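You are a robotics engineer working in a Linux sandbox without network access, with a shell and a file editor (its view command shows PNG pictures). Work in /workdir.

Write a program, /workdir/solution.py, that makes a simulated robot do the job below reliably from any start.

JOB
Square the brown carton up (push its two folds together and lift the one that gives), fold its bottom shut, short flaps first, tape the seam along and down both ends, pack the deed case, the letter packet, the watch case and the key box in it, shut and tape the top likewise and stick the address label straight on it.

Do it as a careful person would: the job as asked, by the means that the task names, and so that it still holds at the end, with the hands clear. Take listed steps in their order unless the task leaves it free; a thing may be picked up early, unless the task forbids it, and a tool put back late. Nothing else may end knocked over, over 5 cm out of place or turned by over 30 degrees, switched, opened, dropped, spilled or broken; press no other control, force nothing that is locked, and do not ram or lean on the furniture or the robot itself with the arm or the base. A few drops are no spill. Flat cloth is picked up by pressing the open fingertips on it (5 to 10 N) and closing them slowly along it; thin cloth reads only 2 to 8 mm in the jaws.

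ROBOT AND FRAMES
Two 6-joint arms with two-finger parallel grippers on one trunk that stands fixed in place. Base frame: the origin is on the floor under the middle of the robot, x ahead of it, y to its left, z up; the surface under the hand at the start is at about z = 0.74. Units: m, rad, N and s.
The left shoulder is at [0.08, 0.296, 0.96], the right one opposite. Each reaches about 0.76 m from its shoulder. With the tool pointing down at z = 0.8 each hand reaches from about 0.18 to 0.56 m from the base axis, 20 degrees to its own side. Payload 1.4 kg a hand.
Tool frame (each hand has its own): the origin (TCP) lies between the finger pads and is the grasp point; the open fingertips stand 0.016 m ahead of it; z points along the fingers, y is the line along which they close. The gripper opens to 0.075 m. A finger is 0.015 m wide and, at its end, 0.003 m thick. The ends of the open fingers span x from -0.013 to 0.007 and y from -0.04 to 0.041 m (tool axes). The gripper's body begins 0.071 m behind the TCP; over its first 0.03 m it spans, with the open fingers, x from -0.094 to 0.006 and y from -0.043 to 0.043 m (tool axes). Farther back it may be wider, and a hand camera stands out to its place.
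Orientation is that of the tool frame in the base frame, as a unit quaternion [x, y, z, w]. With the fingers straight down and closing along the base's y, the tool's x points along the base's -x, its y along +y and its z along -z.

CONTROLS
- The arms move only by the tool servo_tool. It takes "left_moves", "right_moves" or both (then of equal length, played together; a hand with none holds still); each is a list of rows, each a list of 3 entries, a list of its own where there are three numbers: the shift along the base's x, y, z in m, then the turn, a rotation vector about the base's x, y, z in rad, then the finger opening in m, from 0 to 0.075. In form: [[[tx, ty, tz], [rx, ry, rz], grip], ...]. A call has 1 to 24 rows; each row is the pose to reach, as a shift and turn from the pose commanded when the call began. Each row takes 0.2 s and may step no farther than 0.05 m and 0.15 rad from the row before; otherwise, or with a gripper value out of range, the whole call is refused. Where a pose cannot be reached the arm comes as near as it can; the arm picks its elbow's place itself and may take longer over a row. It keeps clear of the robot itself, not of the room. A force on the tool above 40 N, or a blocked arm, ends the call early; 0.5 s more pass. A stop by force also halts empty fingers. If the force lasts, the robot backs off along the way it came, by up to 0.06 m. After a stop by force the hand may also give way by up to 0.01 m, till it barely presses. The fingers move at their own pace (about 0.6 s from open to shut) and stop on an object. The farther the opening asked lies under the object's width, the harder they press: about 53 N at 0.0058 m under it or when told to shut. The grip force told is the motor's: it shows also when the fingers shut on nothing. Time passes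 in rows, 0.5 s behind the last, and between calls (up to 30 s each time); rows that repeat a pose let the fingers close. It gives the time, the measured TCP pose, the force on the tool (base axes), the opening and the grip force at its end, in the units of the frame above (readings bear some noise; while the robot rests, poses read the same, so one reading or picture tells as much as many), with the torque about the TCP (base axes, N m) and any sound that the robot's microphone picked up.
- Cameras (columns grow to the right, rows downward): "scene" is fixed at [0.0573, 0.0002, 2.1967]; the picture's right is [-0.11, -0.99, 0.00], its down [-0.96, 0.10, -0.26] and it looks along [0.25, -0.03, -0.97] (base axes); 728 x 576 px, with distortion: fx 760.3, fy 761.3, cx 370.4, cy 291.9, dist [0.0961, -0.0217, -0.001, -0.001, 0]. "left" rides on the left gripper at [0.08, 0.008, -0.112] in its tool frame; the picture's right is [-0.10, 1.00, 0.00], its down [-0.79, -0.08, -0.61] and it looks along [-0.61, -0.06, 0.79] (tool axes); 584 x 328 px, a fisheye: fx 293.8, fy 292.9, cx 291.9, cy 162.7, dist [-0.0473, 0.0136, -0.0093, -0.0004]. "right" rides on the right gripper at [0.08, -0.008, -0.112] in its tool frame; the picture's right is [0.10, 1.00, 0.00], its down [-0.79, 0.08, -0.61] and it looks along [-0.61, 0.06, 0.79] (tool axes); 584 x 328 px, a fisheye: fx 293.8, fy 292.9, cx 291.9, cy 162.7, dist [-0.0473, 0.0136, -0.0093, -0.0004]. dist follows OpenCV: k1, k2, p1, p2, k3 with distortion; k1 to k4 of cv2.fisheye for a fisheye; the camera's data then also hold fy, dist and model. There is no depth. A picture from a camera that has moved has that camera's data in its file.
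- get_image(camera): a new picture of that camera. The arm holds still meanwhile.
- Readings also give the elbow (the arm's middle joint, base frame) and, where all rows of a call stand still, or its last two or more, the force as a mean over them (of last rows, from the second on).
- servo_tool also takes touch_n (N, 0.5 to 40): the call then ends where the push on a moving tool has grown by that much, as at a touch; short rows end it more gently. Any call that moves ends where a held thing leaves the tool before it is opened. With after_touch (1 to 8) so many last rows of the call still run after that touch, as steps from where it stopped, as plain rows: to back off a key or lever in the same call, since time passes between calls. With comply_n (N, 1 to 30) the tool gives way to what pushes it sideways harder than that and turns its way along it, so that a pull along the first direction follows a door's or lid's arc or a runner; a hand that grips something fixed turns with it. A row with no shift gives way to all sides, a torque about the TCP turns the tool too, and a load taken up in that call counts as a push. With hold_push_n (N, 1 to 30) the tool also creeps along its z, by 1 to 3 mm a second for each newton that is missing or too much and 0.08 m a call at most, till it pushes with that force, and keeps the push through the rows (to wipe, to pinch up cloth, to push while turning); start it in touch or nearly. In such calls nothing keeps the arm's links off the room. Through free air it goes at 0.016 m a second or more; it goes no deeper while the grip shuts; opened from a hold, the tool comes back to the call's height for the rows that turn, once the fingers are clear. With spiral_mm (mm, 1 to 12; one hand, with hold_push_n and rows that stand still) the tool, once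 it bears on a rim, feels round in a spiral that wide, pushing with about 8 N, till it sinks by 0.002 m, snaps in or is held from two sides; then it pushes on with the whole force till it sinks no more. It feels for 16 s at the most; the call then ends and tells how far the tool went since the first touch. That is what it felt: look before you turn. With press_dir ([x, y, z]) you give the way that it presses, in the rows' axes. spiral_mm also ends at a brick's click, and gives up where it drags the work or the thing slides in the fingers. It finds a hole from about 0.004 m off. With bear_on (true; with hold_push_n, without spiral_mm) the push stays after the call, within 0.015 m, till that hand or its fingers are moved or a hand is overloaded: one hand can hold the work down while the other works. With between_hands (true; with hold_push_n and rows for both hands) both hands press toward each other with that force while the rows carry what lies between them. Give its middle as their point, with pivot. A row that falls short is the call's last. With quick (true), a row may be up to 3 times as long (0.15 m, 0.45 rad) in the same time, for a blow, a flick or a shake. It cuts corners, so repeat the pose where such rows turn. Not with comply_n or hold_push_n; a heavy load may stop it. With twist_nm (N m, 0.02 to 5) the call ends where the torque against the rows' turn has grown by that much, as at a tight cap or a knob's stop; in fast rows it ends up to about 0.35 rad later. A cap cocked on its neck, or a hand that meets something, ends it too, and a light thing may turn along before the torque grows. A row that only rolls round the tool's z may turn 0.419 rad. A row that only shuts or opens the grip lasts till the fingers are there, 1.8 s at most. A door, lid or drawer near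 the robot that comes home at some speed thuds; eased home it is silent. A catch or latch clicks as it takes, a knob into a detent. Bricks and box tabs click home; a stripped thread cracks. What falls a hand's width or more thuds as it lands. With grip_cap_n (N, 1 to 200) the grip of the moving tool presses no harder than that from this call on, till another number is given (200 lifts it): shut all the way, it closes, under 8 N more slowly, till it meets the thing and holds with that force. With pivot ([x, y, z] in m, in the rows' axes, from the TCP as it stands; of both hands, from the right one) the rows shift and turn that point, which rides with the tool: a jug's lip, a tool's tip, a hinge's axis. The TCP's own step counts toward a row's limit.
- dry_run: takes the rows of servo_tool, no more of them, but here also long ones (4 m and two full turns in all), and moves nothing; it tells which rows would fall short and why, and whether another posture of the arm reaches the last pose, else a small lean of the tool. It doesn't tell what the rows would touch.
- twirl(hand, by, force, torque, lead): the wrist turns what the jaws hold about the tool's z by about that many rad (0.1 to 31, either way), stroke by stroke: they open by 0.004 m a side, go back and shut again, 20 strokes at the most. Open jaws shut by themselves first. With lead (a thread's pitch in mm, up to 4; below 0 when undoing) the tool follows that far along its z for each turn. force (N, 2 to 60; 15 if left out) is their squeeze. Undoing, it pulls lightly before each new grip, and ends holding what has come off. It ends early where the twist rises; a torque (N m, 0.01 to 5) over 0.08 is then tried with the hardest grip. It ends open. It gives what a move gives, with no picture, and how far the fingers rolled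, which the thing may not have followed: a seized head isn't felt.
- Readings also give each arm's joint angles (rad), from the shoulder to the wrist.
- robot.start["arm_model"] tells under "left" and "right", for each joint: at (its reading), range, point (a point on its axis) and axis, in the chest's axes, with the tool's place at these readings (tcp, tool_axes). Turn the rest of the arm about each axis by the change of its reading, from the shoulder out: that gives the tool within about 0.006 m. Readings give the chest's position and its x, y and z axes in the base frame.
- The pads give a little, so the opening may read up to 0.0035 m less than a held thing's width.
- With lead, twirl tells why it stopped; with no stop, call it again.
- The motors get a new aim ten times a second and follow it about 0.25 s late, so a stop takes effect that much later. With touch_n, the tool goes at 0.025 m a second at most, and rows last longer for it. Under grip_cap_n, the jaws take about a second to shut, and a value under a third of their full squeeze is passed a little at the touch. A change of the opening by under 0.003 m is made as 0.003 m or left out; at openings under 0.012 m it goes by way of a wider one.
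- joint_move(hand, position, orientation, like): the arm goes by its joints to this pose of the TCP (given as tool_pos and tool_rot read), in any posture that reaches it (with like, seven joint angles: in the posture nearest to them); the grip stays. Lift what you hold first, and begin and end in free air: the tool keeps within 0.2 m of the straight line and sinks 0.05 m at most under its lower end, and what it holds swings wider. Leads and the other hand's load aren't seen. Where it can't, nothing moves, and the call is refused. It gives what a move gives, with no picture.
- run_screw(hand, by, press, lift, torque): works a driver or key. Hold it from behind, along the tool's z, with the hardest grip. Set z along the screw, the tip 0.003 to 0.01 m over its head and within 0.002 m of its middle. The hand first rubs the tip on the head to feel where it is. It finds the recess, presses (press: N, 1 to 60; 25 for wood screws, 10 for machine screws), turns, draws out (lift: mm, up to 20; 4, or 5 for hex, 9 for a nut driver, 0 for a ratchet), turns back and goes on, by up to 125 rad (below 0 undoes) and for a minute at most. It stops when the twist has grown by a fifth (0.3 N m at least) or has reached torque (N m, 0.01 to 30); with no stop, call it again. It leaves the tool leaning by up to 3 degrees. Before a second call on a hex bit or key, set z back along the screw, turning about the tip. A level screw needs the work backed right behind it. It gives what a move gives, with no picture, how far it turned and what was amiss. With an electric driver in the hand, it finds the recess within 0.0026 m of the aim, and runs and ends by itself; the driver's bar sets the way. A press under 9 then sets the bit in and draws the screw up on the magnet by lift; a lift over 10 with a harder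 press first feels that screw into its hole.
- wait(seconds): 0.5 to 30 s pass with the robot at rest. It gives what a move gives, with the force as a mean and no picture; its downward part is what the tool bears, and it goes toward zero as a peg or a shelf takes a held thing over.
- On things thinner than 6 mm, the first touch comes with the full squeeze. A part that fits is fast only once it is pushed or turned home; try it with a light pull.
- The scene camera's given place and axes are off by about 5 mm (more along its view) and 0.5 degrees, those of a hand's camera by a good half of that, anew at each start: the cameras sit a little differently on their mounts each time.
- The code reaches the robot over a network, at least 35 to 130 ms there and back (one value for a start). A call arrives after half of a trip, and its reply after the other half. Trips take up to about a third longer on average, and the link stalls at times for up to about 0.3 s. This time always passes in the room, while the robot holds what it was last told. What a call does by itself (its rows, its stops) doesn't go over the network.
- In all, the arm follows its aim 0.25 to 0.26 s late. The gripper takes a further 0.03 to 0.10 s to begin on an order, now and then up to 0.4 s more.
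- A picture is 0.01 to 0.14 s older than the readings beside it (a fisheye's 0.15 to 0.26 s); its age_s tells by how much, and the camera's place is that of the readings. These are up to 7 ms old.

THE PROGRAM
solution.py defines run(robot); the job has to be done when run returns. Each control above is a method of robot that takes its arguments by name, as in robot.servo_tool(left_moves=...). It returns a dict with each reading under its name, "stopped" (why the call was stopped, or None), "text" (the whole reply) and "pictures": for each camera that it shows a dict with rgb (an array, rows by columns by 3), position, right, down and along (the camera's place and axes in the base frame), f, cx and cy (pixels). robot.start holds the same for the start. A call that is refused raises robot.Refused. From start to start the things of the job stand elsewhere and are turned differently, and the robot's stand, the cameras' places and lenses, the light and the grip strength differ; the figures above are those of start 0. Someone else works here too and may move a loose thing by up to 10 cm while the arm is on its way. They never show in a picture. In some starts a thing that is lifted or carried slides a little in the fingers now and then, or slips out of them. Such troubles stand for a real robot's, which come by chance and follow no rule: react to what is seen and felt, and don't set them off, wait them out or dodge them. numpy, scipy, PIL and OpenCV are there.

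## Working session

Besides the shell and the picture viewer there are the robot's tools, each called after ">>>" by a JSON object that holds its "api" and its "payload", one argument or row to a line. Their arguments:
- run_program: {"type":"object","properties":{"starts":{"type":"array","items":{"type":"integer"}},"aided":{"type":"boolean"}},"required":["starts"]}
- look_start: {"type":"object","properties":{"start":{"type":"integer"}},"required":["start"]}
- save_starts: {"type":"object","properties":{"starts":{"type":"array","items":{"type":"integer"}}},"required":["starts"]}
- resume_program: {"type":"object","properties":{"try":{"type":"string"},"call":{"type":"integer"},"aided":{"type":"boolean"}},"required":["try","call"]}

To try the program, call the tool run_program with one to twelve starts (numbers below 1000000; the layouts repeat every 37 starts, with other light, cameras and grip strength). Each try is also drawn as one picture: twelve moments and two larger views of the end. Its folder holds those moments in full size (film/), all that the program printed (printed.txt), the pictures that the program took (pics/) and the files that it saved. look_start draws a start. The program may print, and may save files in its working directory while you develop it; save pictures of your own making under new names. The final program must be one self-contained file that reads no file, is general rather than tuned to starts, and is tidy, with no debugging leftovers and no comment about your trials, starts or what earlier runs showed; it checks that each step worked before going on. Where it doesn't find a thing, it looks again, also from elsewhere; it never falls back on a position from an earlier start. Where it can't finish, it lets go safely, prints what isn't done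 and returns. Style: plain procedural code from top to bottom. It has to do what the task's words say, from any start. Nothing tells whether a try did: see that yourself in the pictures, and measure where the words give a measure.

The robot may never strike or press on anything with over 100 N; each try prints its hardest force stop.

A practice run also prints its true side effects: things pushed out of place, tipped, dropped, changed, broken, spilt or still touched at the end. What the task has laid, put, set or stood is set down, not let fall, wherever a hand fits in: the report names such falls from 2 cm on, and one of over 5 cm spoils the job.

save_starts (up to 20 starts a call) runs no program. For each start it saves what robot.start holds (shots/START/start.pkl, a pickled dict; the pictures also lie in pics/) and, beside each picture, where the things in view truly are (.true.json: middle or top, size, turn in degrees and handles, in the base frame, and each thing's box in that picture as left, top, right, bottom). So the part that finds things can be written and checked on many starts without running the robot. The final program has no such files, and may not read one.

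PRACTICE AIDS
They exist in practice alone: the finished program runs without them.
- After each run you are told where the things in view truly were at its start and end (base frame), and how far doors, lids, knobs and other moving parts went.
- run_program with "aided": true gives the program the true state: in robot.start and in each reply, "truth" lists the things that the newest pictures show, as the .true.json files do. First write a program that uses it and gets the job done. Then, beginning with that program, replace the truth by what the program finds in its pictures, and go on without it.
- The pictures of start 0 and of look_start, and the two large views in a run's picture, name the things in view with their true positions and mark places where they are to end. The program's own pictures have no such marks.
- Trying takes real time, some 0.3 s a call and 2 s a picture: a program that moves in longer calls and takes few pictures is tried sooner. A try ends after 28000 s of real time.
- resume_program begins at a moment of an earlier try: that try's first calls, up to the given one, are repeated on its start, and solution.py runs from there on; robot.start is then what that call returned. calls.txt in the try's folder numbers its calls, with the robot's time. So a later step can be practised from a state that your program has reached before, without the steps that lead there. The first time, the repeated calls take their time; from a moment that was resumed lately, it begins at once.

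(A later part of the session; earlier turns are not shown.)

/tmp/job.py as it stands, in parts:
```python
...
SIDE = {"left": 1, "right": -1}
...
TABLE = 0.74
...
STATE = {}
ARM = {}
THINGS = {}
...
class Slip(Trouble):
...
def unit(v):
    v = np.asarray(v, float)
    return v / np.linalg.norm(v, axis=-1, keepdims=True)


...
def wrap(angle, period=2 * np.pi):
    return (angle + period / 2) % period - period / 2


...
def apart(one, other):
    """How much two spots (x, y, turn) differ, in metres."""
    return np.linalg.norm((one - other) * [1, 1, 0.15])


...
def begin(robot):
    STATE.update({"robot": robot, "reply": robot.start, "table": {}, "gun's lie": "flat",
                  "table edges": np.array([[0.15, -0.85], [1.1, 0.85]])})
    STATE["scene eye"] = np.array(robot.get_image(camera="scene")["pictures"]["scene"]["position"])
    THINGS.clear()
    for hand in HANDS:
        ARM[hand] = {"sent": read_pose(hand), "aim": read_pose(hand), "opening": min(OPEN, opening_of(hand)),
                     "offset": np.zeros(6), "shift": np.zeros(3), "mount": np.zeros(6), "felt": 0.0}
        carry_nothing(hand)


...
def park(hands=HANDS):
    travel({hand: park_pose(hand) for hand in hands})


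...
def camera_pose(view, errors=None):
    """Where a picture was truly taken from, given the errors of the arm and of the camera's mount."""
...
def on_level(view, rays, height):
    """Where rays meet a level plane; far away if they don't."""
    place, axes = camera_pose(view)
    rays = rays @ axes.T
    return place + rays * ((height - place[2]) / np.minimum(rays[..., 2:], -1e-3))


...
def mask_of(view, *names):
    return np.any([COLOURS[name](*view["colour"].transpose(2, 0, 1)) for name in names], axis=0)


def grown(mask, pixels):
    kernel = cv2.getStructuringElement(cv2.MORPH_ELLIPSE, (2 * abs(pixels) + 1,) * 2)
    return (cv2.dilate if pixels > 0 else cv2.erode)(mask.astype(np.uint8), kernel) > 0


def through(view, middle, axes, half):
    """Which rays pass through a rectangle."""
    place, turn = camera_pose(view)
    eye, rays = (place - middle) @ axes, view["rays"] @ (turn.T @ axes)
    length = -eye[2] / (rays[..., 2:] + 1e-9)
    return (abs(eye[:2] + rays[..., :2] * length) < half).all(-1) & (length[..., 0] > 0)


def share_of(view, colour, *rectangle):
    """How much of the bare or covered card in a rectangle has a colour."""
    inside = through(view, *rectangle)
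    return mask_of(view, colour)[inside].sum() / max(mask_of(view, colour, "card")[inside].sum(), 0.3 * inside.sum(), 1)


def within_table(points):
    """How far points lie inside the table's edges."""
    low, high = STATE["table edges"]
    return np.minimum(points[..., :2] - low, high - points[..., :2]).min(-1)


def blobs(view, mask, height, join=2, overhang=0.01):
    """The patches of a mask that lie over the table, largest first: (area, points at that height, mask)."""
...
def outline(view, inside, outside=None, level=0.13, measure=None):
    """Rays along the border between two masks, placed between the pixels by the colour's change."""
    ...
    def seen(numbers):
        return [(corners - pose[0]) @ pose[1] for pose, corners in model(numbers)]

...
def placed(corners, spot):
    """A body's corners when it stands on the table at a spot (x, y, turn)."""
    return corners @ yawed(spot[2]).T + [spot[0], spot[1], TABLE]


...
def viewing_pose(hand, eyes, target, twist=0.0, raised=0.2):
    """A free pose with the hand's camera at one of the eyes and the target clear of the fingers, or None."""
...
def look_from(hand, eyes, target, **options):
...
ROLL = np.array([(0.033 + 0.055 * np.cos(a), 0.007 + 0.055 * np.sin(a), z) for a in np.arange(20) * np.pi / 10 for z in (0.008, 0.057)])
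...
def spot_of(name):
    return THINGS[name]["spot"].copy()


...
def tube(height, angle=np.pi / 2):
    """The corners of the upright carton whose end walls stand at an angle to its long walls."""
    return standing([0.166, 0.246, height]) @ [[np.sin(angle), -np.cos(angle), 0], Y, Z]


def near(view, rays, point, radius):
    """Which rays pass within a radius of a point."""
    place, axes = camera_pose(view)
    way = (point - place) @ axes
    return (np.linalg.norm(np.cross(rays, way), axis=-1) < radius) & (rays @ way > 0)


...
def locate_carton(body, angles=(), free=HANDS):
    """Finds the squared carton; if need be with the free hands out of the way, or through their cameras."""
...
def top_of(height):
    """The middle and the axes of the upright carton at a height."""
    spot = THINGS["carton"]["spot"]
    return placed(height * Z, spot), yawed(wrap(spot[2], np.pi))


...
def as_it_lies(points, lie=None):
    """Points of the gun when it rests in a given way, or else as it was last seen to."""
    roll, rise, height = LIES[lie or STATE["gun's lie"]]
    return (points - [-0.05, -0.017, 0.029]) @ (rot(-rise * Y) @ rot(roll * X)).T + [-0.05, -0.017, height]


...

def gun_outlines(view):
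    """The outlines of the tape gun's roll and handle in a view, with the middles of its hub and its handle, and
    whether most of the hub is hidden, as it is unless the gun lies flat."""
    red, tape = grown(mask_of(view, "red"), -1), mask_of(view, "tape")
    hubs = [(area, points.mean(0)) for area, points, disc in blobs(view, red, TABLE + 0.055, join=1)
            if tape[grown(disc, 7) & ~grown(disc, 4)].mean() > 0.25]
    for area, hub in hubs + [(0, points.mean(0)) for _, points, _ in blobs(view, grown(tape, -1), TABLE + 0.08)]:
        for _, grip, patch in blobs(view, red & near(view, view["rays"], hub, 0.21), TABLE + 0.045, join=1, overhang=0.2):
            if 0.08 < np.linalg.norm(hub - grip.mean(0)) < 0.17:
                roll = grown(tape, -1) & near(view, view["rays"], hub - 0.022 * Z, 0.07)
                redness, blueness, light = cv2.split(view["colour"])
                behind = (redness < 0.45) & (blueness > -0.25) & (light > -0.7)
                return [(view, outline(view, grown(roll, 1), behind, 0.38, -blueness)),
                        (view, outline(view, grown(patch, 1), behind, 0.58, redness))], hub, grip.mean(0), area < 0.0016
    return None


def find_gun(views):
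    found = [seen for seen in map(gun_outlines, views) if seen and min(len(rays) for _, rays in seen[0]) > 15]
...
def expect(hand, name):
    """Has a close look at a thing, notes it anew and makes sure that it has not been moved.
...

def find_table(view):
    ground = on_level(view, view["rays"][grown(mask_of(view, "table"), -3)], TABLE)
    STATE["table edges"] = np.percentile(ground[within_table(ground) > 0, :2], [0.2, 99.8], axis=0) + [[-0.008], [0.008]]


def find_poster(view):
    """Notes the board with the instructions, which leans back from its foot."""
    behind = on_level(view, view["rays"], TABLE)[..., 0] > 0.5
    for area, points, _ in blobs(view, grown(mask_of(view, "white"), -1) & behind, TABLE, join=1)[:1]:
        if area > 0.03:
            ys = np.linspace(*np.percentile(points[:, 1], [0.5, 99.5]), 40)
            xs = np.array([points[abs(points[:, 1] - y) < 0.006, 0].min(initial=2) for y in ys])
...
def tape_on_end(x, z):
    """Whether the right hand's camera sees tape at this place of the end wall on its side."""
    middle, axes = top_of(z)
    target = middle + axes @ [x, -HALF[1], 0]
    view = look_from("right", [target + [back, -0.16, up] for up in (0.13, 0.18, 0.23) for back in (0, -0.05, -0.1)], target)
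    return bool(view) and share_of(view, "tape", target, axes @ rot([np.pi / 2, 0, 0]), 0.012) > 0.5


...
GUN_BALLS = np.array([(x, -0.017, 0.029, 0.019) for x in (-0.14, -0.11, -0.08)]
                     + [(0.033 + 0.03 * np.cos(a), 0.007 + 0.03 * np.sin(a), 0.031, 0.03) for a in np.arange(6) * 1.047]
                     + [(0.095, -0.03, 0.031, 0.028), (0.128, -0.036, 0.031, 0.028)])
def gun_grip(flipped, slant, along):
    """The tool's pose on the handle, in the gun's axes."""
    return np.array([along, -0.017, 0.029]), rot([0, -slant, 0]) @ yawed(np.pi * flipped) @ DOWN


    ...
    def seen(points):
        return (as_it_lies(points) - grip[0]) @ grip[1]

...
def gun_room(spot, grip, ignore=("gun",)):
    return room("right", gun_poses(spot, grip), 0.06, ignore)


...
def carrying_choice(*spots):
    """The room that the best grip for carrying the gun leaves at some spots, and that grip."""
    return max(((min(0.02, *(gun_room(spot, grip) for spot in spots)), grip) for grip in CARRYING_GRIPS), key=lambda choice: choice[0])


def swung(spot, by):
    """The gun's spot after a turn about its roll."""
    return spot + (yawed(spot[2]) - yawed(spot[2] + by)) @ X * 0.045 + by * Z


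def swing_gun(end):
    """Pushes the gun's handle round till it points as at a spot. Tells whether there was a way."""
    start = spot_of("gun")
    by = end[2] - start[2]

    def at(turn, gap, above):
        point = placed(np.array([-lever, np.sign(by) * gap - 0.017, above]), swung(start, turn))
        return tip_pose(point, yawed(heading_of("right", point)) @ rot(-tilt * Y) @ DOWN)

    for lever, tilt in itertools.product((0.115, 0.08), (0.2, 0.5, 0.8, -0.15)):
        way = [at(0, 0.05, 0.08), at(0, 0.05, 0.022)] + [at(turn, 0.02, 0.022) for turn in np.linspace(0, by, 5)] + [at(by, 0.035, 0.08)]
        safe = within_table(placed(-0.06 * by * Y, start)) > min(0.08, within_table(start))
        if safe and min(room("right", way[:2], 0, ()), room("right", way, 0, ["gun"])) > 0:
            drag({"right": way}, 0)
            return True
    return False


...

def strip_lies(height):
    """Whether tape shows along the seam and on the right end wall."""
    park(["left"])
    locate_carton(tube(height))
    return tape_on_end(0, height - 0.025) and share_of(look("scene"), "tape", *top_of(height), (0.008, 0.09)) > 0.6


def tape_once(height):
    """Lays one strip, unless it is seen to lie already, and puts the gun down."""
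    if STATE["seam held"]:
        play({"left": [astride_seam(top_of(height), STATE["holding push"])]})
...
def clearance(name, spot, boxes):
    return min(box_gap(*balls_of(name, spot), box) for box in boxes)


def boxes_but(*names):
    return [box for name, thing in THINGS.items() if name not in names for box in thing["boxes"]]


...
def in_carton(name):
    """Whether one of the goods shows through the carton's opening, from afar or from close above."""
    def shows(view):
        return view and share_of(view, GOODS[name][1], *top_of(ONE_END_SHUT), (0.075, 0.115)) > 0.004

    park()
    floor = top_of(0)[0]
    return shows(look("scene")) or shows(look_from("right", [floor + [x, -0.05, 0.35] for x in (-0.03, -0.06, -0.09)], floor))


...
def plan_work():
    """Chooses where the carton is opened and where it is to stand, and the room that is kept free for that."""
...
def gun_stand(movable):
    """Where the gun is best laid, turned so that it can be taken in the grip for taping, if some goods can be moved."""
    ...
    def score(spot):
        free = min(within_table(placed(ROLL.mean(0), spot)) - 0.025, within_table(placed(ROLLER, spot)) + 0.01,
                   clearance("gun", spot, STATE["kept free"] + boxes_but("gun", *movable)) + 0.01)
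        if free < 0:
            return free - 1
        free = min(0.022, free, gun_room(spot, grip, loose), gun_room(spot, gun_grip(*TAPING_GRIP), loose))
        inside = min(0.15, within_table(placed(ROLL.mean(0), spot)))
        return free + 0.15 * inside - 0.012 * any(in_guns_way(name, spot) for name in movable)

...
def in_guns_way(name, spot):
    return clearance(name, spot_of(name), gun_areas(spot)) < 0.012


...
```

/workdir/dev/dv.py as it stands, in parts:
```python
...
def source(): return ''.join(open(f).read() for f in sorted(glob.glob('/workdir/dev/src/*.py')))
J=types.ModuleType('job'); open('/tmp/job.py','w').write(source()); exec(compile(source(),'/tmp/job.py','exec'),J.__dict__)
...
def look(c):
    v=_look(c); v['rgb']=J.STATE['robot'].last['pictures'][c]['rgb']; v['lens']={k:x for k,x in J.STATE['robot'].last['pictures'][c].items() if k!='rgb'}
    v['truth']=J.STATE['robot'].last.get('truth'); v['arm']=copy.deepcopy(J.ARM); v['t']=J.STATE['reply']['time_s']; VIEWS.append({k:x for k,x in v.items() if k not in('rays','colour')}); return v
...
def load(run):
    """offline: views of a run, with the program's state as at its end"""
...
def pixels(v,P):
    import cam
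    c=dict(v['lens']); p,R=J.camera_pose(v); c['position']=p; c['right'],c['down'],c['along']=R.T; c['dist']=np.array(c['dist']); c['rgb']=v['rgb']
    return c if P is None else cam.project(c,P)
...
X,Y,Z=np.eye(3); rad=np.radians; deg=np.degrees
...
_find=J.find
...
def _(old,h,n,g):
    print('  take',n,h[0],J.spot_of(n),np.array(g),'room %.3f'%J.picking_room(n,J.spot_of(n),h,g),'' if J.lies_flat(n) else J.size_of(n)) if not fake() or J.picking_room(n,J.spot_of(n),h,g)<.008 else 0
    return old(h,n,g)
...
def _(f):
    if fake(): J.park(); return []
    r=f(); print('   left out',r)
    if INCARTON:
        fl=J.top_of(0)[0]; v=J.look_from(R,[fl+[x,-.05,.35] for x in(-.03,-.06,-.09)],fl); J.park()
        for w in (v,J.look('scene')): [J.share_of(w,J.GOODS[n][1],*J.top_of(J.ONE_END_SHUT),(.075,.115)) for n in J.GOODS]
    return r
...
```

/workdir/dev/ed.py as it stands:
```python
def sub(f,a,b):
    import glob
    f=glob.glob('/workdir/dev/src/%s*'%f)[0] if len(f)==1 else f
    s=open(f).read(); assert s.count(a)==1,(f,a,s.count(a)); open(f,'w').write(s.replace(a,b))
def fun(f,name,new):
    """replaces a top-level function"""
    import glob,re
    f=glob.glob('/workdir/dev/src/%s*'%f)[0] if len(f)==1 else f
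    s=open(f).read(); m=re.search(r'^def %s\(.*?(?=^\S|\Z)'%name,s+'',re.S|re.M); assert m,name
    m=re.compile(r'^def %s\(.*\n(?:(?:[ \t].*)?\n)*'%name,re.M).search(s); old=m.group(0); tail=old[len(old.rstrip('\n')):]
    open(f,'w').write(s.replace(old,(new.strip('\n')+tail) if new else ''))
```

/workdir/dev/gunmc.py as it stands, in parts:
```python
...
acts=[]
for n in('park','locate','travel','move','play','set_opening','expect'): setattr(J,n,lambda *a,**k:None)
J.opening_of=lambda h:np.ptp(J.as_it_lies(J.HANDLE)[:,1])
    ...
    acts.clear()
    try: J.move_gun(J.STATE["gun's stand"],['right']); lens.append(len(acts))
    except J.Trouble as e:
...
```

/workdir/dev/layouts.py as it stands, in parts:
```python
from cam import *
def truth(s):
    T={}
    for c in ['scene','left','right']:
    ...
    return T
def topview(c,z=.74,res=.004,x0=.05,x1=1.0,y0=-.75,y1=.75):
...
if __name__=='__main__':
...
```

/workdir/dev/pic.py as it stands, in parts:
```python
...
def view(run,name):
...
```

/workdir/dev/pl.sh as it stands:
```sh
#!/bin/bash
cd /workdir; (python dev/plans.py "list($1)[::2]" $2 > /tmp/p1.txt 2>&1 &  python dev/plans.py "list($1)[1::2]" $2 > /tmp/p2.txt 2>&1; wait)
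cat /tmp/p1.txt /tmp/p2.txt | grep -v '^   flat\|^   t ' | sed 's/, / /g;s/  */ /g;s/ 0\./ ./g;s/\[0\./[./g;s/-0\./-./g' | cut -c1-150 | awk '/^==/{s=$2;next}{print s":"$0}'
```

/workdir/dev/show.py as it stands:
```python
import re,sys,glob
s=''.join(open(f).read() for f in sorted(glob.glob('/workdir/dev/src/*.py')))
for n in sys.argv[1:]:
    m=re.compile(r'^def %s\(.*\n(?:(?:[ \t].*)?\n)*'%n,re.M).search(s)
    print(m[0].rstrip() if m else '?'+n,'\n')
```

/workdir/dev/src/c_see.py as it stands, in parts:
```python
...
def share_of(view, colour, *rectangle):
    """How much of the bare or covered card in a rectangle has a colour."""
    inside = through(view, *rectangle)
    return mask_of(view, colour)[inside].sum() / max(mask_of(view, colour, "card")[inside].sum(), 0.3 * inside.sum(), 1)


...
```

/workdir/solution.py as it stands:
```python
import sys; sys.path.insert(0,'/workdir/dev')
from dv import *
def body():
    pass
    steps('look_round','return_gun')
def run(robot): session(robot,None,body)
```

```bash
cd /workdir && cat > /tmp/t1.py <<'E'
import sys; sys.path.insert(0,'/workdir/dev')
from dv import *
import cv2
V,LG=load('160_start179')
v=[v for v in V if v['camera']=='scene' and 385<v['t']<388][-1]
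ins=J.through(v,*J.top_of(J.ONE_END_SHUT),(.008,.09)); print(ins.sum(),np.median(v['colour'][ins],axis=0),J.camera_pose(v)[0])
m,a=J.top_of(J.ONE_END_SHUT); o=J.through(v,m+a@X*.055,a,(.008,.09)); print(np.median(v['colour'][o],axis=0))
im=v['rgb'][...,::-1].copy()
V2,_=load('160_start180'); w=[v for v in V2 if v['camera']=='scene' and 385<v['t']<400][-1]
cv2.imwrite('v/a.png',np.hstack([cv2.resize(im,(728,576)),cv2.resize(w['rgb'][...,::-1],(728,576))]))
E
python3 /tmp/t1.py; grep -h "share scene tape" runs/1[3-6]*/log.txt | sort | uniq -c | head -20
```

```text
522 [ 0.219 -0.025 -0.934] [ 0.257 -0.801  1.465]
[ 0.311 -0.22   0.093]
     10   share scene tape 0.00
      1   share scene tape 0.72
      1   share scene tape 0.89
      1   share scene tape 0.91
      1   share scene tape 0.93
      2   share scene tape 0.97
    226   share scene tape 1.00
```

View /workdir/v/a.png

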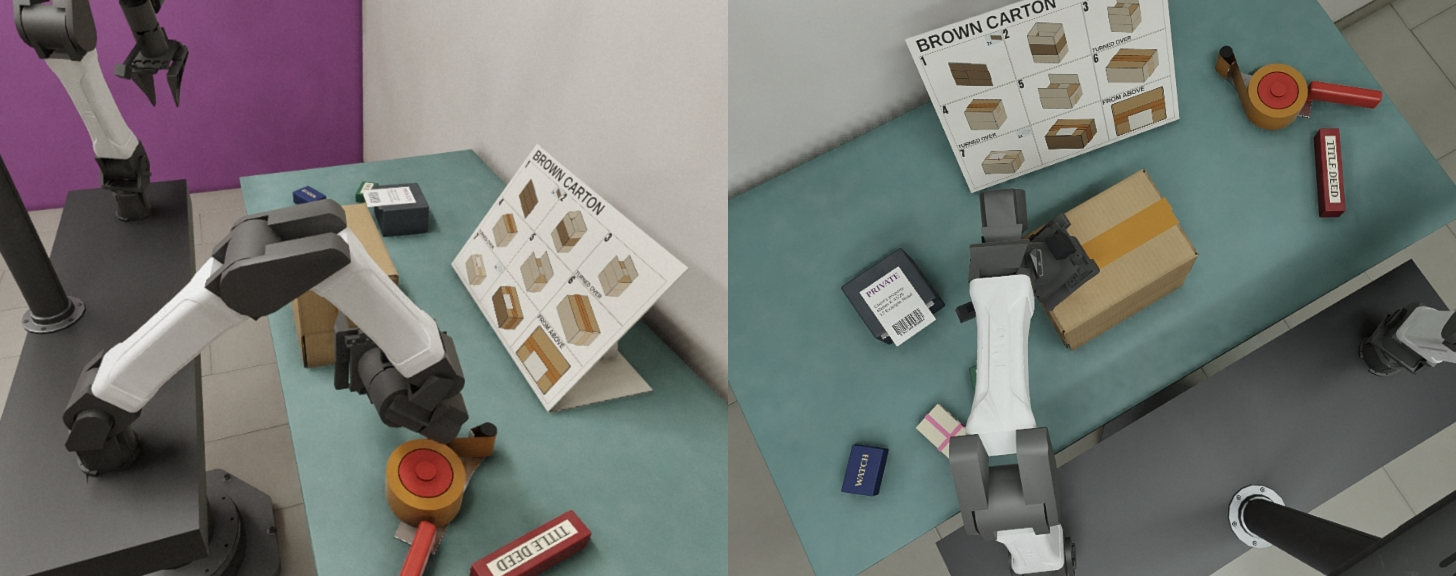

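```bash
cd /workdir && python3 dev/show.py fit_on_table fit_outlines outline blobs; cat dev/gunall.py | head -30; cat > /tmp/t1.py <<'E'
import sys; sys.path.insert(0,'/workdir/dev')
from dv import *
import cv2,dv
ims=[]
for run,t0,t1 in(('160_start180',385,400),('159_start162',1125,1131)):
    V,_=load(run); v=[v for v in V if v['camera']=='scene' and t0<v['t']<t1][-1]
    o,hub,grip,hid=J.gun_outlines(v); print(hub,grip,hid,dv._find('gun',[v]),J.spot_of('gun'),J.STATE['fit'])
    im=cv2.resize(v['rgb'][...,::-1],None,fx=4,fy=4,interpolation=cv2.INTER_CUBIC)
    for (_,r),c in zip(o,((255,0,0),(0,255,0))):
        for p in pixels(v,J.on_level(v,r,.78)): cv2.circle(im,(int(p[0]*4+1.5),int(p[1]*4+1.5)),1,c,-1)
    for b in (J.ROLL,J.HANDLE): cv2.polylines(im,[cv2.convexHull((pixels(v,J.placed(b,J.spot_of('gun')))[:,:2]*4+1.5).astype(np.int32))],True,(255,255,255),1)
    c=(pixels(v,hub[None])[0,:2]*4).astype(int); im=cv2.copyMakeBorder(im,500,500,500,500,0); ims.append(im[c[1]+200:c[1]+900,c[0]+200:c[0]+1000])
cv2.imwrite('v/a.png',np.hstack(ims))
E
python3 /tmp/t1.py
```

```text
def fit_on_table(outlines, bodies, starts, spread=(0.05, 0.05, 0.6)):
    """The best spot of a thing, one body an outline, and the share of the outlines that it explains."""
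    cameras = [camera_pose(view) for view, _ in outlines]
    fits = [fit_outlines(outlines, lambda spot: [(c, placed(b, spot)) for c, b in zip(cameras, bodies)], start, spread)
            for start in starts]
    return max(((spot, (abs(np.concatenate(miss)) < 1.5).mean()) for spot, miss, _ in fits), key=lambda fit: fit[1]) 

def fit_outlines(outlines, model, start, spread, tolerances=(16, 8, 4, 2, 1.2, 1.2)):
    """Adjusts numbers till convex bodies match outlines (view, rays). model(numbers) gives for each outline
    the camera's pose and the body's corners. Returns the numbers, each outline's misses in pixels
    and how unsure each number is."""
    def seen(numbers):
        return [(corners - pose[0]) @ pose[1] for pose, corners in model(numbers)]

    def misses(numbers, edges):
        return [view["f"] * (rays * unit(np.cross(corners[i], corners[j]))).sum(1)
                for (view, rays), corners, (i, j) in zip(outlines, seen(numbers), edges)]

    numbers, spread = np.array(start, float), np.asarray(spread, float)
    for tolerance in np.repeat(tolerances, 2):
        edges = [rim_edges(rays, corners) for (_, rays), corners in zip(outlines, seen(numbers))]
        miss = np.concatenate(misses(numbers, edges))
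        slopes = np.column_stack([(np.concatenate(misses(numbers + 1e-5 * e, edges)) - miss) * 1e5
                                  for e in np.eye(len(numbers))])
        weighted = slopes.T * (0.1 / (tolerance ** 2 + miss ** 2) / (1 + (miss / tolerance / 2) ** 2))
        doubt = np.linalg.inv(weighted @ slopes + np.diag(spread ** -2))
        numbers = numbers - doubt @ (weighted @ miss + (numbers - start) / spread ** 2)
    edges = [rim_edges(rays, corners) for (_, rays), corners in zip(outlines, seen(numbers))]
    return numbers, misses(numbers, edges), np.sqrt(doubt.diagonal()) 

def outline(view, inside, outside=None, level=0.13, measure=None):
    """Rays along the border between two masks, placed between the pixels by the colour's change."""
    outside = mask_of(view, "table") if outside is None else outside
    measure = (np.hypot(view["colour"][..., 0], view["colour"][..., 1]) if measure is None else measure) - level
    border = grown(inside, 3) & grown(outside, 3)
    found = []
    for down, right in ((1, 0), (0, 1)):
        height, width = border.shape[0] - down, border.shape[1] - right
        a, b = measure[:height, :width], measure[down:, right:]
        at = border[:height, :width] & border[down:, right:] & (a * b < 0)
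        share = (a[at] / (a[at] - b[at]))[:, None]
        found.append(view["rays"][:height, :width][at] * (1 - share) + view["rays"][down:, right:][at] * share)
    found = unit(np.vstack(found))
    return found[::len(found) // 500 + 1] 

def blobs(view, mask, height, join=2, overhang=0.01):
    """The patches of a mask that lie over the table, largest first: (area, points at that height, mask)."""
    ground = on_level(view, view["rays"], height)
    mask = mask & (within_table(ground) > -overhang)
    area = abs(np.cross(np.gradient(ground, axis=0), np.gradient(ground, axis=1))[..., 2])
    count, labels = cv2.connectedComponents(grown(mask, join).astype(np.uint8))
    areas = np.bincount(labels[mask], area[mask], count)
    patches = [(areas[i], mask & (labels == i)) for i in np.argsort(-areas)[:6] if i and areas[i] > 5e-5]
    return [(size, ground[patch], patch) for size, patch in patches] 

import sys; sys.path.insert(0,'/workdir/dev')
from dv import *
import collections
for run in sys.argv[1:]:
    V=load(run)[0]; C=collections.Counter()
    for i,v in enumerate(V):
        t={x['name']:x for x in v['truth'] or []}.get('red tape gun')
        if v['arm']['right']['weight']: continue
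        if v['t']<70 and v['camera']!='scene' or v['camera']=='left': continue
        J.STATE["gun's lie"]='flat'; J.STATE['lies']=[]
        ok=J.find_gun([v]); lie=J.STATE["gun's lie"] if ok else None
        e=ok and t and round(1000*np.linalg.norm(J.spot_of('gun')[:2]-t['centre'][:2]))
        C[v['camera'][0],t and t.get('tilt',0),lie]+=1
        if ok and (lie!='flat' or (e or 0)>25): print('  ',i,v['camera'],lie,t and t.get('tilt'),e,'%.2f'%J.STATE['fit'])
    print(run,dict(C))
[ 0.547 -0.444  0.795] [ 0.475 -0.542  0.785] False True [ 0.523 -0.469  0.648] 0.44594594594594594
[ 0.409 -0.523  0.795] [ 0.322 -0.607  0.785] False True [ 0.381 -0.543  0.474] 0.45454545454545453
```

View /workdir/v/a.png

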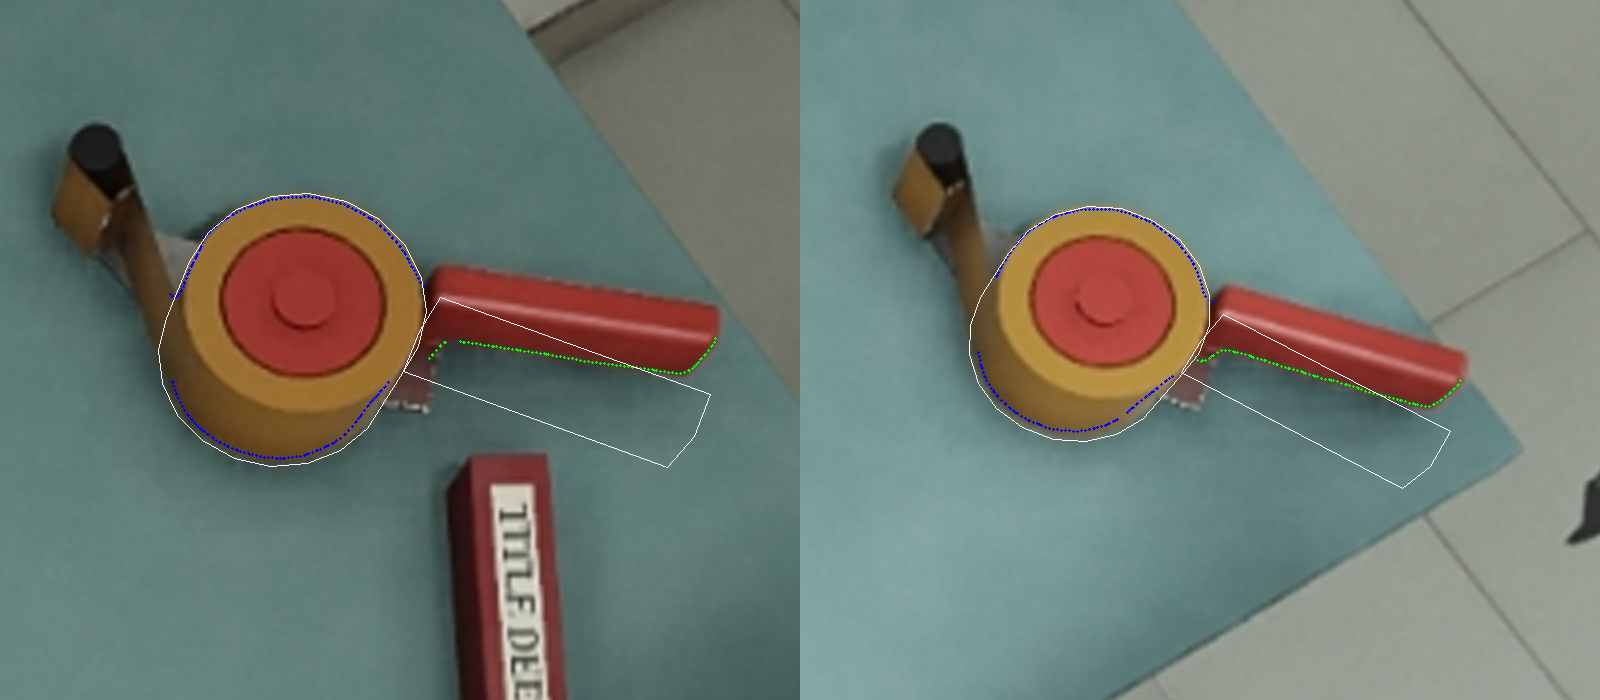

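```bash
cd /workdir && cat > dev/gunall.py <<'E'
import sys; sys.path.insert(0,'/workdir/dev')
from dv import *
import collections,dv
C=collections.Counter(); E={'s':[],'r':[]}
for d in sorted(glob.glob('/workdir/runs/%s/views.pkl'%sys.argv[1])):
    run=d.split('/')[3]; V=load(run)[0]; seen=collections.Counter()
    for i,v in enumerate(V):
        t={x['name']:x for x in v['truth'] or []}.get('red tape gun')
        if not t or v['arm']['right']['weight'] or t['centre'][2]<.7 or v['t']<85 or v['camera']=='left': continue
        k=(v['camera'],*np.round(t['centre'],2)); seen[k]+=1
        if seen[k]>2: continue
        flat=abs(t['centre'][2]-.769)<.004
        J.STATE["gun's lie"]='flat'
        ok=J.find_gun([v]); lie=J.STATE["gun's lie"] if ok else None
        C[v['camera'][0],flat,lie]+=1
        if ok and flat:
            e=1000*np.linalg.norm(J.spot_of('gun')[:2]-t['centre'][:2]),abs(deg(J.wrap(J.spot_of('gun')[2]-rad(t['yaw'])))); E[v['camera'][0]].append(e)
            if lie!='flat' or e[0]>25 or e[1]>7: print(run,i,v['camera'],lie,np.round(e),'%.2f'%J.STATE['fit'])
print(sorted(C.items(),key=str)); print({k:np.percentile(e,[50,90,99],axis=0).T.round(1).tolist() for k,e in E.items()})
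E
python3 dev/gunall.py '1[56]*' > /tmp/g_old.txt 2>&1 &
sleep 3; python3 - <<'E'
import sys; sys.path.insert(0,'/workdir/dev')
from ed import *
sub('d','''    red, tape = grown(mask_of(view, "red"), -1), mask_of(view, "tape")
    hubs = [(area, points.mean(0)) for area, points, disc in blobs(view, red, TABLE + 0.055, join=1)
            if tape[grown(disc, 7) & ~grown(disc, 4)].mean() > 0.25]
''','''    def tape_round(patch):
        return tape[grown(patch, 7) & ~grown(patch, 4)].mean()

    red, tape = grown(mask_of(view, "red"), -1), mask_of(view, "tape")
    hubs = [(area, points.mean(0)) for area, points, disc in blobs(view, red, TABLE + 0.055, join=1) if tape_round(disc) > 0.25]
''')
sub('d','''        for _, grip, patch in blobs(view, red & near(view, view["rays"], hub, 0.21), TABLE + 0.045, join=1, overhang=0.2):
            if 0.08 < np.linalg.norm(hub - grip.mean(0)) < 0.17:
''','''        beside = near(view, view["rays"], hub, 0.21) & ~near(view, view["rays"], hub, 0.04)
        for _, grip, patch in blobs(view, red & beside, TABLE + 0.045, join=3, overhang=0.2):
            if 0.08 < np.linalg.norm(hub - grip.mean(0)) < 0.17 and tape_round(patch) < 0.4:
''')
E
time python3 dev/gunall.py '1[56]*' > /tmp/g_new.txt 2>&1; wait; tail -25 /tmp/g_old.txt | cut -c1-600; echo; tail -25 /tmp/g_new.txt | cut -c1-600
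```

```text
152_start148 8 right upturned [45.  2.] 0.68
158_start160 72 scene on its back [24.  9.] 0.73
158_start160 132 right flat [30.  2.] 0.47
158_start165 24 scene flat [18. 13.] 0.71
160_start179 70 scene upturned [37.  0.] 0.55
160_start179 71 right upturned [43.  1.] 0.75
160_start181 33 scene upturned [22. 35.] 0.81
160_start181 36 scene upturned [21. 35.] 0.82
160_start181 39 scene upturned [21. 36.] 0.82
160_start181 42 scene upturned [21. 36.] 0.77
160_start181 51 scene upturned [22. 35.] 0.82
160_start183 23 scene upturned [33. 37.] 0.93
[(('r', True, 'flat'), 154), (('r', True, 'upturned'), 2), (('r', True, None), 94), (('s', False, 'flat'), 2), (('s', True, 'flat'), 196), (('s', True, 'on its back'), 1), (('s', True, 'upturned'), 7), (('s', True, None), 29)]
{'s': [[8.7, 15.7, 24.2], [1.7, 3.2, 35.5]], 'r': [[9.2, 15.6, 35.7], [1.7, 3.0, 4.0]]}

152_start148 8 right upturned [45.  2.] 0.68
158_start160 132 right flat [30.  2.] 0.47
158_start165 24 scene flat [18. 13.] 0.71
159_start168 130 scene flat [30.  1.] 0.51
160_start179 70 scene upturned [37.  0.] 0.55
160_start179 71 right upturned [43.  1.] 0.75
160_start181 33 scene upturned [22. 35.] 0.81
160_start181 36 scene upturned [21. 35.] 0.82
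160_start181 39 scene upturned [21. 36.] 0.83
160_start181 42 scene upturned [21. 36.] 0.77
160_start181 51 scene upturned [22. 35.] 0.82
[(('r', True, 'flat'), 151), (('r', True, 'upturned'), 2), (('r', True, None), 97), (('s', False, 'flat'), 2), (('s', True, 'flat'), 198), (('s', True, 'upturned'), 6), (('s', True, None), 29)]
{'s': [[8.7, 15.7, 22.1], [1.7, 3.0, 35.5]], 'r': [[9.3, 15.4, 36.1], [1.7, 3.0, 3.7]]}
real	2m6.912s
user	4m0.478s
sys	0m5.681s
```

```bash
cd /workdir && cat > dev/gunpic.py <<'E'
import sys; sys.path.insert(0,'/workdir/dev')
from dv import *
import cv2,dv
ims=[]
for a in sys.argv[1:]:
    run,i=a.split(':'); V,_=load(run); v=V[int(i)]; J.STATE["gun's lie"]='flat'
    o,hub,grip,hid=J.gun_outlines(v); print(hub,grip,hid,dv._find('gun',[v]),J.spot_of('gun'),J.STATE['fit'])
    red,tape=J.grown(J.mask_of(v,'red'),-1),J.mask_of(v,'tape')
    print([(round(a,4),round(tape[J.grown(p,7)&~J.grown(p,4)].mean(),2)) for a,_,p in J.blobs(v,red,.795,join=1)])
    im=cv2.resize(v['rgb'][...,::-1],None,fx=3,fy=3,interpolation=cv2.INTER_CUBIC)
    for (_,r),c in zip(o,((255,0,0),(0,255,0))):
        for p in pixels(v,J.on_level(v,r,.78)): cv2.circle(im,(int(p[0]*3+1),int(p[1]*3+1)),1,c,-1)
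    for b in (J.ROLL,J.HANDLE): cv2.polylines(im,[cv2.convexHull((pixels(v,J.placed(J.as_it_lies(b),J.spot_of('gun')))[:,:2]*3+1).astype(np.int32))],True,(255,255,255),1)
    c=(pixels(v,hub[None])[0,:2]*3).astype(int); im=cv2.copyMakeBorder(im,500,500,500,500,0); ims.append(im[c[1]+250:c[1]+750,c[0]+270:c[0]+800])
cv2.imwrite('/workdir/v/a.png',np.hstack(ims))
E
python3 dev/gunpic.py 160_start181:33 158_start165:24 159_start168:130 | cut -c1-300
```

```text
[ 0.359 -0.593  0.82 ] [ 0.318 -0.662  0.785] True True [ 0.328 -0.641  1.007] 0.8107594936708861
[(np.float64(0.003), np.float64(1.0)), (np.float64(0.0002), np.float64(0.23))]
[ 0.271 -0.624  0.795] [ 0.141 -0.714  0.785] False True [ 0.241 -0.637  0.31 ] 0.7108433734939759
[(np.float64(0.0031), np.float64(0.98)), (np.float64(0.0005), np.float64(0.17)), (np.float64(0.0002), np.float64(0.13))]
[ 0.309 -0.45   0.82 ] [ 0.26  -0.533  0.785] True True [ 0.303 -0.476  0.791] 0.5123287671232877
[(np.float64(0.0026), np.float64(0.06))]
```

View /workdir/v/a.png

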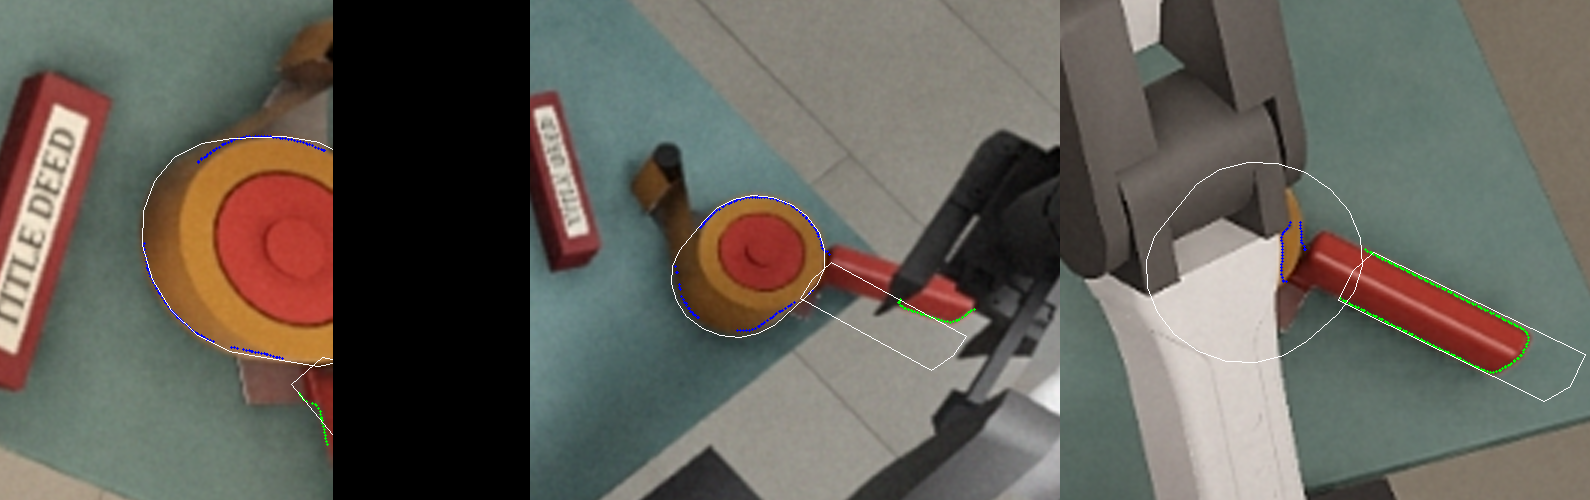

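```bash
cd /workdir && python3 - <<'E'
import sys; sys.path.insert(0,'/workdir/dev')
from ed import *
fun('d','gun_outlines','''def gun_outlines(view):
    """The outlines of the tape gun's roll and handle in a view, with the middles of its hub and its handle, and
    whether most of the hub is hidden, as it is unless the gun lies flat."""
    red, tape = grown(mask_of(view, "red"), -1), mask_of(view, "tape")
    hubs = [blob for blob in blobs(view, red, TABLE + 0.055, join=1) if tape[grown(blob[2], 7) & ~grown(blob[2], 4)].mean() > 0.25]
    hidden = all(area < 0.0016 for area, _, _ in hubs)
    for _, points, _ in hubs + hidden * blobs(view, grown(tape, -1), TABLE + 0.08):
        hub = points.mean(0)
        beside = near(view, view["rays"], hub, 0.21) & ~near(view, view["rays"], hub, 0.04)
        for _, grip, patch in blobs(view, red & beside, TABLE + 0.045, join=3, overhang=0.2):
            if 0.08 < np.linalg.norm(hub - grip.mean(0)) < 0.17:
                roll = grown(tape, -1) & near(view, view["rays"], hub - 0.022 * Z, 0.07)
                redness, blueness, light = cv2.split(view["colour"])
                behind = (redness < 0.45) & (blueness > -0.25) & (light > -0.7)
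                return [(view, outline(view, grown(roll, 1), behind, 0.38, -blueness)),
                        (view, outline(view, grown(patch, 1), behind, 0.58, redness))], hub, grip.mean(0), hidden
    return None
''')
fun('g','strip_lies','''def strip_lies(height):
    """Whether tape shows along the seam and on the right end wall."""
    def along_seam(camera):
        return share_of(look(camera), "tape", *top_of(height), (0.008, 0.09)) > 0.6

    park()
    locate_carton(tube(height))
    seen = along_seam("scene")
    return tape_on_end(0, height - 0.025) and (seen or along_seam("right"))
''')
sub('g','''    start = spot_of("gun")
    ends = [swung(''','''    middle = placed(-0.04 * X, spot_of("gun"))
    if look_from("right", [(out, middle[1], 1.05) for out in (0.8 * middle[0], 0.4, 0.33)], middle, raised=0.1):
        expect("right", "gun")
    start = spot_of("gun")
    ends = [swung(''')
fun('d','find_table','''def find_table(view):
    ground = on_level(view, view["rays"][grown(mask_of(view, "table"), -3)], TABLE)
    STATE["table edges"] = np.percentile(ground[within_table(ground) > 0, :2], [0.2, 99.8], axis=0) + [[-0.008], [0.008]]
    corners = view["rays"][[0, 0, -1, -1], [0, -1, -1, 0]] @ camera_pose(view)[1].T
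    STATE["scene's sides"] = unit(np.cross(corners, np.roll(corners, -1, axis=0)))


def within_sight(points):
    """How far some points stay inside what the scene camera takes in."""
    return ((points - STATE["scene eye"]) @ STATE["scene's sides"].T).min()
''')
sub('j','''        return free + 0.15 * inside - 0.012''','''        inside += min(0, within_sight(placed(GUN_BALLS[:, :3], spot)))
        return free + 0.15 * inside - 0.012''')
sub('/workdir/dev/gunmc.py',"'set_opening','expect'","'set_opening','expect','look_from'")
E
python3 dev/show.py expect within_table; cat dev/plans.py; cat > /tmp/t1.py <<'E'
import sys; sys.path.insert(0,'/workdir/dev')
from dv import *
import dv
for run in ('160_start181','160_start183','160_start179','160_start176','158_start165'):
    V,_=load(run); a,b,c,t=pickle.load(open('/workdir/dev/ck/%s_look_round.pkl'%run.replace('start',''),'rb')); old=J.STATE["gun's stand"]
    J.STATE.update(a); J.ARM.update(b); J.THINGS.clear(); J.THINGS.update(c); J.find_table([v for v in V if v['camera']=='scene'][1]); J.plan_work()
    s=J.gun_stand(J.GOODS); f=lambda s:round(J.within_sight(J.placed(J.GUN_BALLS[:,:3],s)),3); print(run,old,f(old),s,f(s),f(J.spot_of('gun')),J.STATE['table edges'][0])
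V,_=load('160_start182'); fl=J.top_of(0)[0]
for h in J.HANDS:
  for z in (.27,.3,.33,.36): print(h,z,[(x,y) for x in(0,-.04,-.08) for y in(0,.05,.1) if J.viewing_pose(h,[fl+[x,y*J.SIDE[h],z]],fl) is not None])
E
python3 /tmp/t1.py
```

```text
def expect(hand, name):
    """Has a close look at a thing, notes it anew and makes sure that it has not been moved.
    What cannot be made out from here has to be found from above at the same spot once more."""
    pause()
    before = spot_of(name)
    close = find(name, [look(hand)])
    if not close and not find(name, [look("scene")]) and apart(STATE.pop("missed at", 0), before) > 0.01:
        STATE["missed at"] = before
        raise Trouble("the %s is gone" % name)
    spot = THINGS[name]["spot"]
    spot[2] = before[2] + wrap(spot[2] - before[2], 2 * np.pi if name == "gun" else np.pi)
    if apart(spot, before) > 0.025:
        STATE["seen from close"] = close and name
        raise Trouble("the %s has been moved" % name) 

def within_table(points):
    """How far points lie inside the table's edges."""
    low, high = STATE["table edges"]
    return np.minimum(points[..., :2] - low, high - points[..., :2]).min(-1) 

"""runs the whole job on the kinematic stand-in for some layouts"""
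import sys,time; sys.path.insert(0,'/workdir/dev')
from world import *
import dv
ims=[]; last=sys.argv[2] if len(sys.argv)>2 else 'return_gun'
for s in eval(sys.argv[1]):
    J.STATE.clear(); load_world(s); t0=time.time(); before=dict(J.THINGS); print('==',s)
    try:
        for name,step in dv.STEPS[1:]:
            step()
            if name=='make_room':
                im=draw(s,{'k':{'boxes':J.STATE['kept free']}},fill=False); draw(s,before,im,False); ims.append(draw(s,None,im))
                print('   flat',J.STATE['opening spot'],'work',J.STATE['work spot'],'gun',J.STATE["gun's stand"],'%.3f'%J.gun_room(J.STATE["gun's stand"],J.gun_grip(*J.TAPING_GRIP)))
            if name==last: break
    except J.Trouble as e: print('   TROUBLE',name,e)
    print('   t %.0f cpu %.0f'%(J.STATE['reply']['time_s'],time.time()-t0))
sheet(ims,4)
160_start181 [ 0.35 -0.66  0.4 ] -0.034 [ 0.375 -0.585  0.55 ] 0.01 0.146 [ 0.233 -0.693]
160_start183 [ 0.275 -0.685  0.4  ] -0.089 [ 0.35  -0.585  0.4  ] 0.022 0.193 [ 0.224 -0.751]
160_start179 [ 0.425 -0.435  0.85 ] -0.048 [ 0.525 -0.41   1.   ] -0.007 0.154 [ 0.277 -0.596]
160_start176 [ 0.3   -0.435  0.7  ] -0.013 [ 0.35 -0.41  0.7 ] 0.02 0.219 [ 0.237 -0.652]
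158_start165 [ 0.25 -0.66  0.55] 0.128 [ 0.25 -0.66  0.55] 0.128 0.257 [ 0.191 -0.74 ]
left 0.27 []
left 0.3 []
left 0.33 []
left 0.36 [(0, 0.1), (-0.04, 0.1), (-0.08, 0), (-0.08, 0.1)]
right 0.27 []
right 0.3 []
right 0.33 []
right 0.36 [(0, 0.1), (-0.04, 0.1), (-0.08, 0), (-0.08, 0.1)]
```

```bash
cd /workdir && python3 - <<'E'
import sys; sys.path.insert(0,'/workdir/dev')
from ed import *
sub('h','[floor + [x, -0.05, 0.35] for x in (-0.03, -0.06, -0.09)]','[floor + [x, -0.1, 0.37] for x in (-0.02, -0.05, -0.08)]')
sub('d','''    before = spot_of(name)
    close =''','''    before, lie = spot_of(name), STATE["gun's lie"]
    close =''')
sub('d','''    if apart(spot, before) > 0.025:''','''    if apart(spot, before) > 0.025 or lie != STATE["gun's lie"]:''')
sub('/workdir/dev/dv.py',"for w in (v,J.look('scene')): [","for w in filter(None,(v,J.look('scene'))): [")
E
cat > /tmp/t1.py <<'E'
import sys; sys.path.insert(0,'/workdir/dev')
from dv import *
import dv,re
src=re.search(r'^def gun_stand.*?\n\n\n',source(),re.S|re.M)[0]
for ck in sorted(glob.glob('/workdir/dev/ck/1[56]*_look_round.pkl'))[int(sys.argv[1])::2]:
    a,b,c,t=pickle.load(open(ck,'rb'))
    J.STATE.update(a); J.ARM.update(b); J.THINGS.clear(); J.THINGS.update(c); J.STATE["scene's sides"]=-Z[None]; J.plan_work(); out=[]
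    for w in ('0.15','0.3'):
        exec(src.replace('0.15 * inside',w+' * inside'),J.__dict__); s=J.gun_stand(J.GOODS); _,g=J.carrying_choice(J.spot_of('gun')); lo=['gun','carton',*J.GOODS]
        out+=[s,'in %.2f'%J.within_table(J.placed(J.ROLL.mean(0),s)),'room %.3f'%min(J.gun_room(s,g,lo),J.gun_room(s,J.gun_grip(*J.TAPING_GRIP),lo),J.clearance('gun',s,J.STATE['kept free']+J.boxes_but('gun',*J.GOODS))+.01),sum(J.in_guns_way(n,s) for n in J.GOODS)]
    print(ck[16:23],*out)
E
python3 /tmp/t1.py 0 > /tmp/o0 & python3 /tmp/t1.py 1 > /tmp/o1; wait; cat /tmp/o0 /tmp/o1 | sed 's/  */ /g;s/0\././g'
```

```text
150_147 [ .3 -.485 .55 ] in .09 room .033 0 [ .5 -.41 1. ] in .17 room .022 1
150_173 [ .45 -.485 1. ] in .12 room .023 0 [ .45 -.485 1. ] in .12 room .023 0
150_178 [ .375 -.485 .7 ] in .17 room .029 1 [ .375 -.485 .7 ] in .17 room .029 1
153_149 [ .4 -.56 1. ] in .12 room .023 0 [ .4 -.56 1. ] in .12 room .023 0
153_151 [ .375 -.51 .7 ] in .11 room .027 0 [ .375 -.51 .7 ] in .11 room .027 0
153_153 [ .475 -.51 .85 ] in .17 room .033 0 [ .475 -.51 .85 ] in .17 room .033 0
153_155 [ .475 -.435 .85 ] in .17 room .022 1 [ .475 -.435 .85 ] in .17 room .022 1
158_157 [ .425 -.51 .7 ] in .17 room .026 1 [ .425 -.51 .7 ] in .17 room .026 1
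158_160 [ .325 -.66 .55 ] in .10 room .030 0 [ .375 -.56 .55 ] in .16 room .027 1
158_163 [ .475 -.435 .85 ] in .16 room .022 1 [ .475 -.435 .85 ] in .16 room .022 1
158_165 [ .25 -.66 .55] in .08 room .028 0 [ .325 -.61 .55 ] in .15 room .041 1
159_162 [ .375 -.56 .55 ] in .15 room .032 1 [ .375 -.56 .55 ] in .15 room .032 1
159_168 [ .325 -.46 .7 ] in .17 room .035 1 [ .325 -.46 .7 ] in .17 room .035 1
159_172 [ .425 -.435 .85 ] in .16 room .029 1 [ .425 -.435 .85 ] in .16 room .029 1
159_176 [ .3 -.435 .7 ] in .08 room .036 0 [ .375 -.435 .85 ] in .15 room .023 1
160_176 [ .3 -.435 .7 ] in .08 room .036 0 [ .375 -.435 .85 ] in .15 room .023 1
160_179 [ .425 -.435 .85 ] in .16 room .029 1 [ .425 -.435 .85 ] in .16 room .029 1
160_181 [ .35 -.66 .4 ] in .05 room .036 0 [ .35 -.585 .55 ] in .13 room .022 1
160_183 [ .275 -.685 .4 ] in .07 room .035 0 [ .375 -.585 .55 ] in .17 room .037 1
150_148 [ .325 -.41 .7 ] in .11 room .021 0 [ .375 -.435 .85 ] in .16 room .035 1
150_175 [ .5 -.41 1. ] in .16 room .022 1 [ .5 -.41 1. ] in .16 room .022 1
150_207 [ .525 -.435 1. ] in .14 room .022 0 [ .525 -.435 1. ] in .14 room .022 0
153_150 [ .4 -.535 .85 ] in .13 room .040 0 [ .425 -.485 1.15 ] in .15 room .018 0
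153_152 [ .425 -.51 .7 ] in .16 room .030 1 [ .425 -.51 .7 ] in .16 room .030 1
153_154 [ .35 -.51 .85] in .09 room .031 0 [ .425 -.51 .7 ] in .17 room .030 1
153_156 [ .4 -.46 .7 ] in .09 room .022 0 [ .5 -.41 1. ] in .16 room .022 1
158_159 [ .425 -.46 1.15 ] in .16 room .030 0 [ .425 -.46 1.15 ] in .16 room .030 0
158_162 [ .425 -.56 .85 ] in .15 room .022 1 [ .425 -.56 .85 ] in .15 room .022 1
158_164 [ .275 -.435 1. ] in .10 room .019 0 [ .325 -.435 .7 ] in .16 room .029 1
159_158 [ .525 -.41 1. ] in .16 room .022 0 [ .525 -.41 1. ] in .16 room .022 0
159_167 [ .3 -.51 .4 ] in .10 room .022 0 [ .375 -.435 .85 ] in .16 room .025 1
159_171 [ .45 -.46 1.15] in .13 room .030 0 [ .45 -.46 1.15] in .13 room .030 0
159_174 [ .325 -.535 .55 ] in .16 room .027 1 [ .325 -.535 .55 ] in .16 room .027 1
160_167 [ .3 -.51 .4 ] in .10 room .022 0 [ .375 -.435 .85 ] in .16 room .025 1
160_177 [ .3 -.51 .4 ] in .14 room .021 1 [ .3 -.51 .4 ] in .14 room .021 1
160_180 [ .525 -.485 .85 ] in .19 room .014 0 [ .525 -.485 .85 ] in .19 room .014 0
160_182 [ .35 -.56 .7 ] in .09 room .052 0 [ .425 -.485 .7 ] in .16 room .024 1
```

```bash
cd /workdir && python3 - <<'E'
import sys; sys.path.insert(0,'/workdir/dev')
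from ed import *
sub('j','0.15 * inside','0.3 * inside')
E
grep -n "table edges" dev/world.py | cut -c1-200; sed -i "s/^def load_world(\(.*\)):$/def load_world(\1):\n    J.STATE[\"scene's sides\"]=-np.eye(3)[2:]/" dev/world.py; time dev/pl.sh 'range(37)' | grep 'TROUB\|!!\|WARN\|Error\|aside' | head -20| cut -c1-200
```

```text
17:        c=J.spot_of('carton'); g=np.array([J.STATE['table edges'][0,0]+.21,c[1]-.3,.05])
20:    return dict(J.THINGS),J.STATE['table edges'],miss
27:    J.THINGS.update(T); J.STATE['table edges']=E
39:        im=np.full((int(.85*K),int(1.6*K),3),90,np.uint8); a,b=px(J.STATE['table edges']); cv2.rectangle(im,a,b,(130,180,170),-1); cv2.putText(im,str(tag),(3,15),0,.5,(255,255,0),1)
2: WARN {('r' 'deed case'): (-.003 0 3)} make_room:2251 move_gun:1746 shift_gun:1725 take_gun:1513
34: aside key box [ .658 .178 -1.99 ] False
34: aside key box [ .658 .178 -1.99 ] False
34: aside key box [ .658 .178 -1.99 ] False
9: aside key box [ .678 -.003 2.723] False
9: aside key box [ .672 -.048 2.723] False
15: aside watch case [ .744 .251 -.908] False
15: aside watch case [.652 .311 .061] False
15: aside watch case [.652 .311 .061] False
25: aside key box [ .713 -.055 -1.292] False
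25: aside key box [ .672 -.209 -1.292] False
33: WARN {('l' 'feeder'): (-.002 7 8)} ake_room:2247 put_aside:2015 put_on_table:1911 put_good:1902
real	3m46.807s
user	7m18.478s
sys	0m0.181s
```

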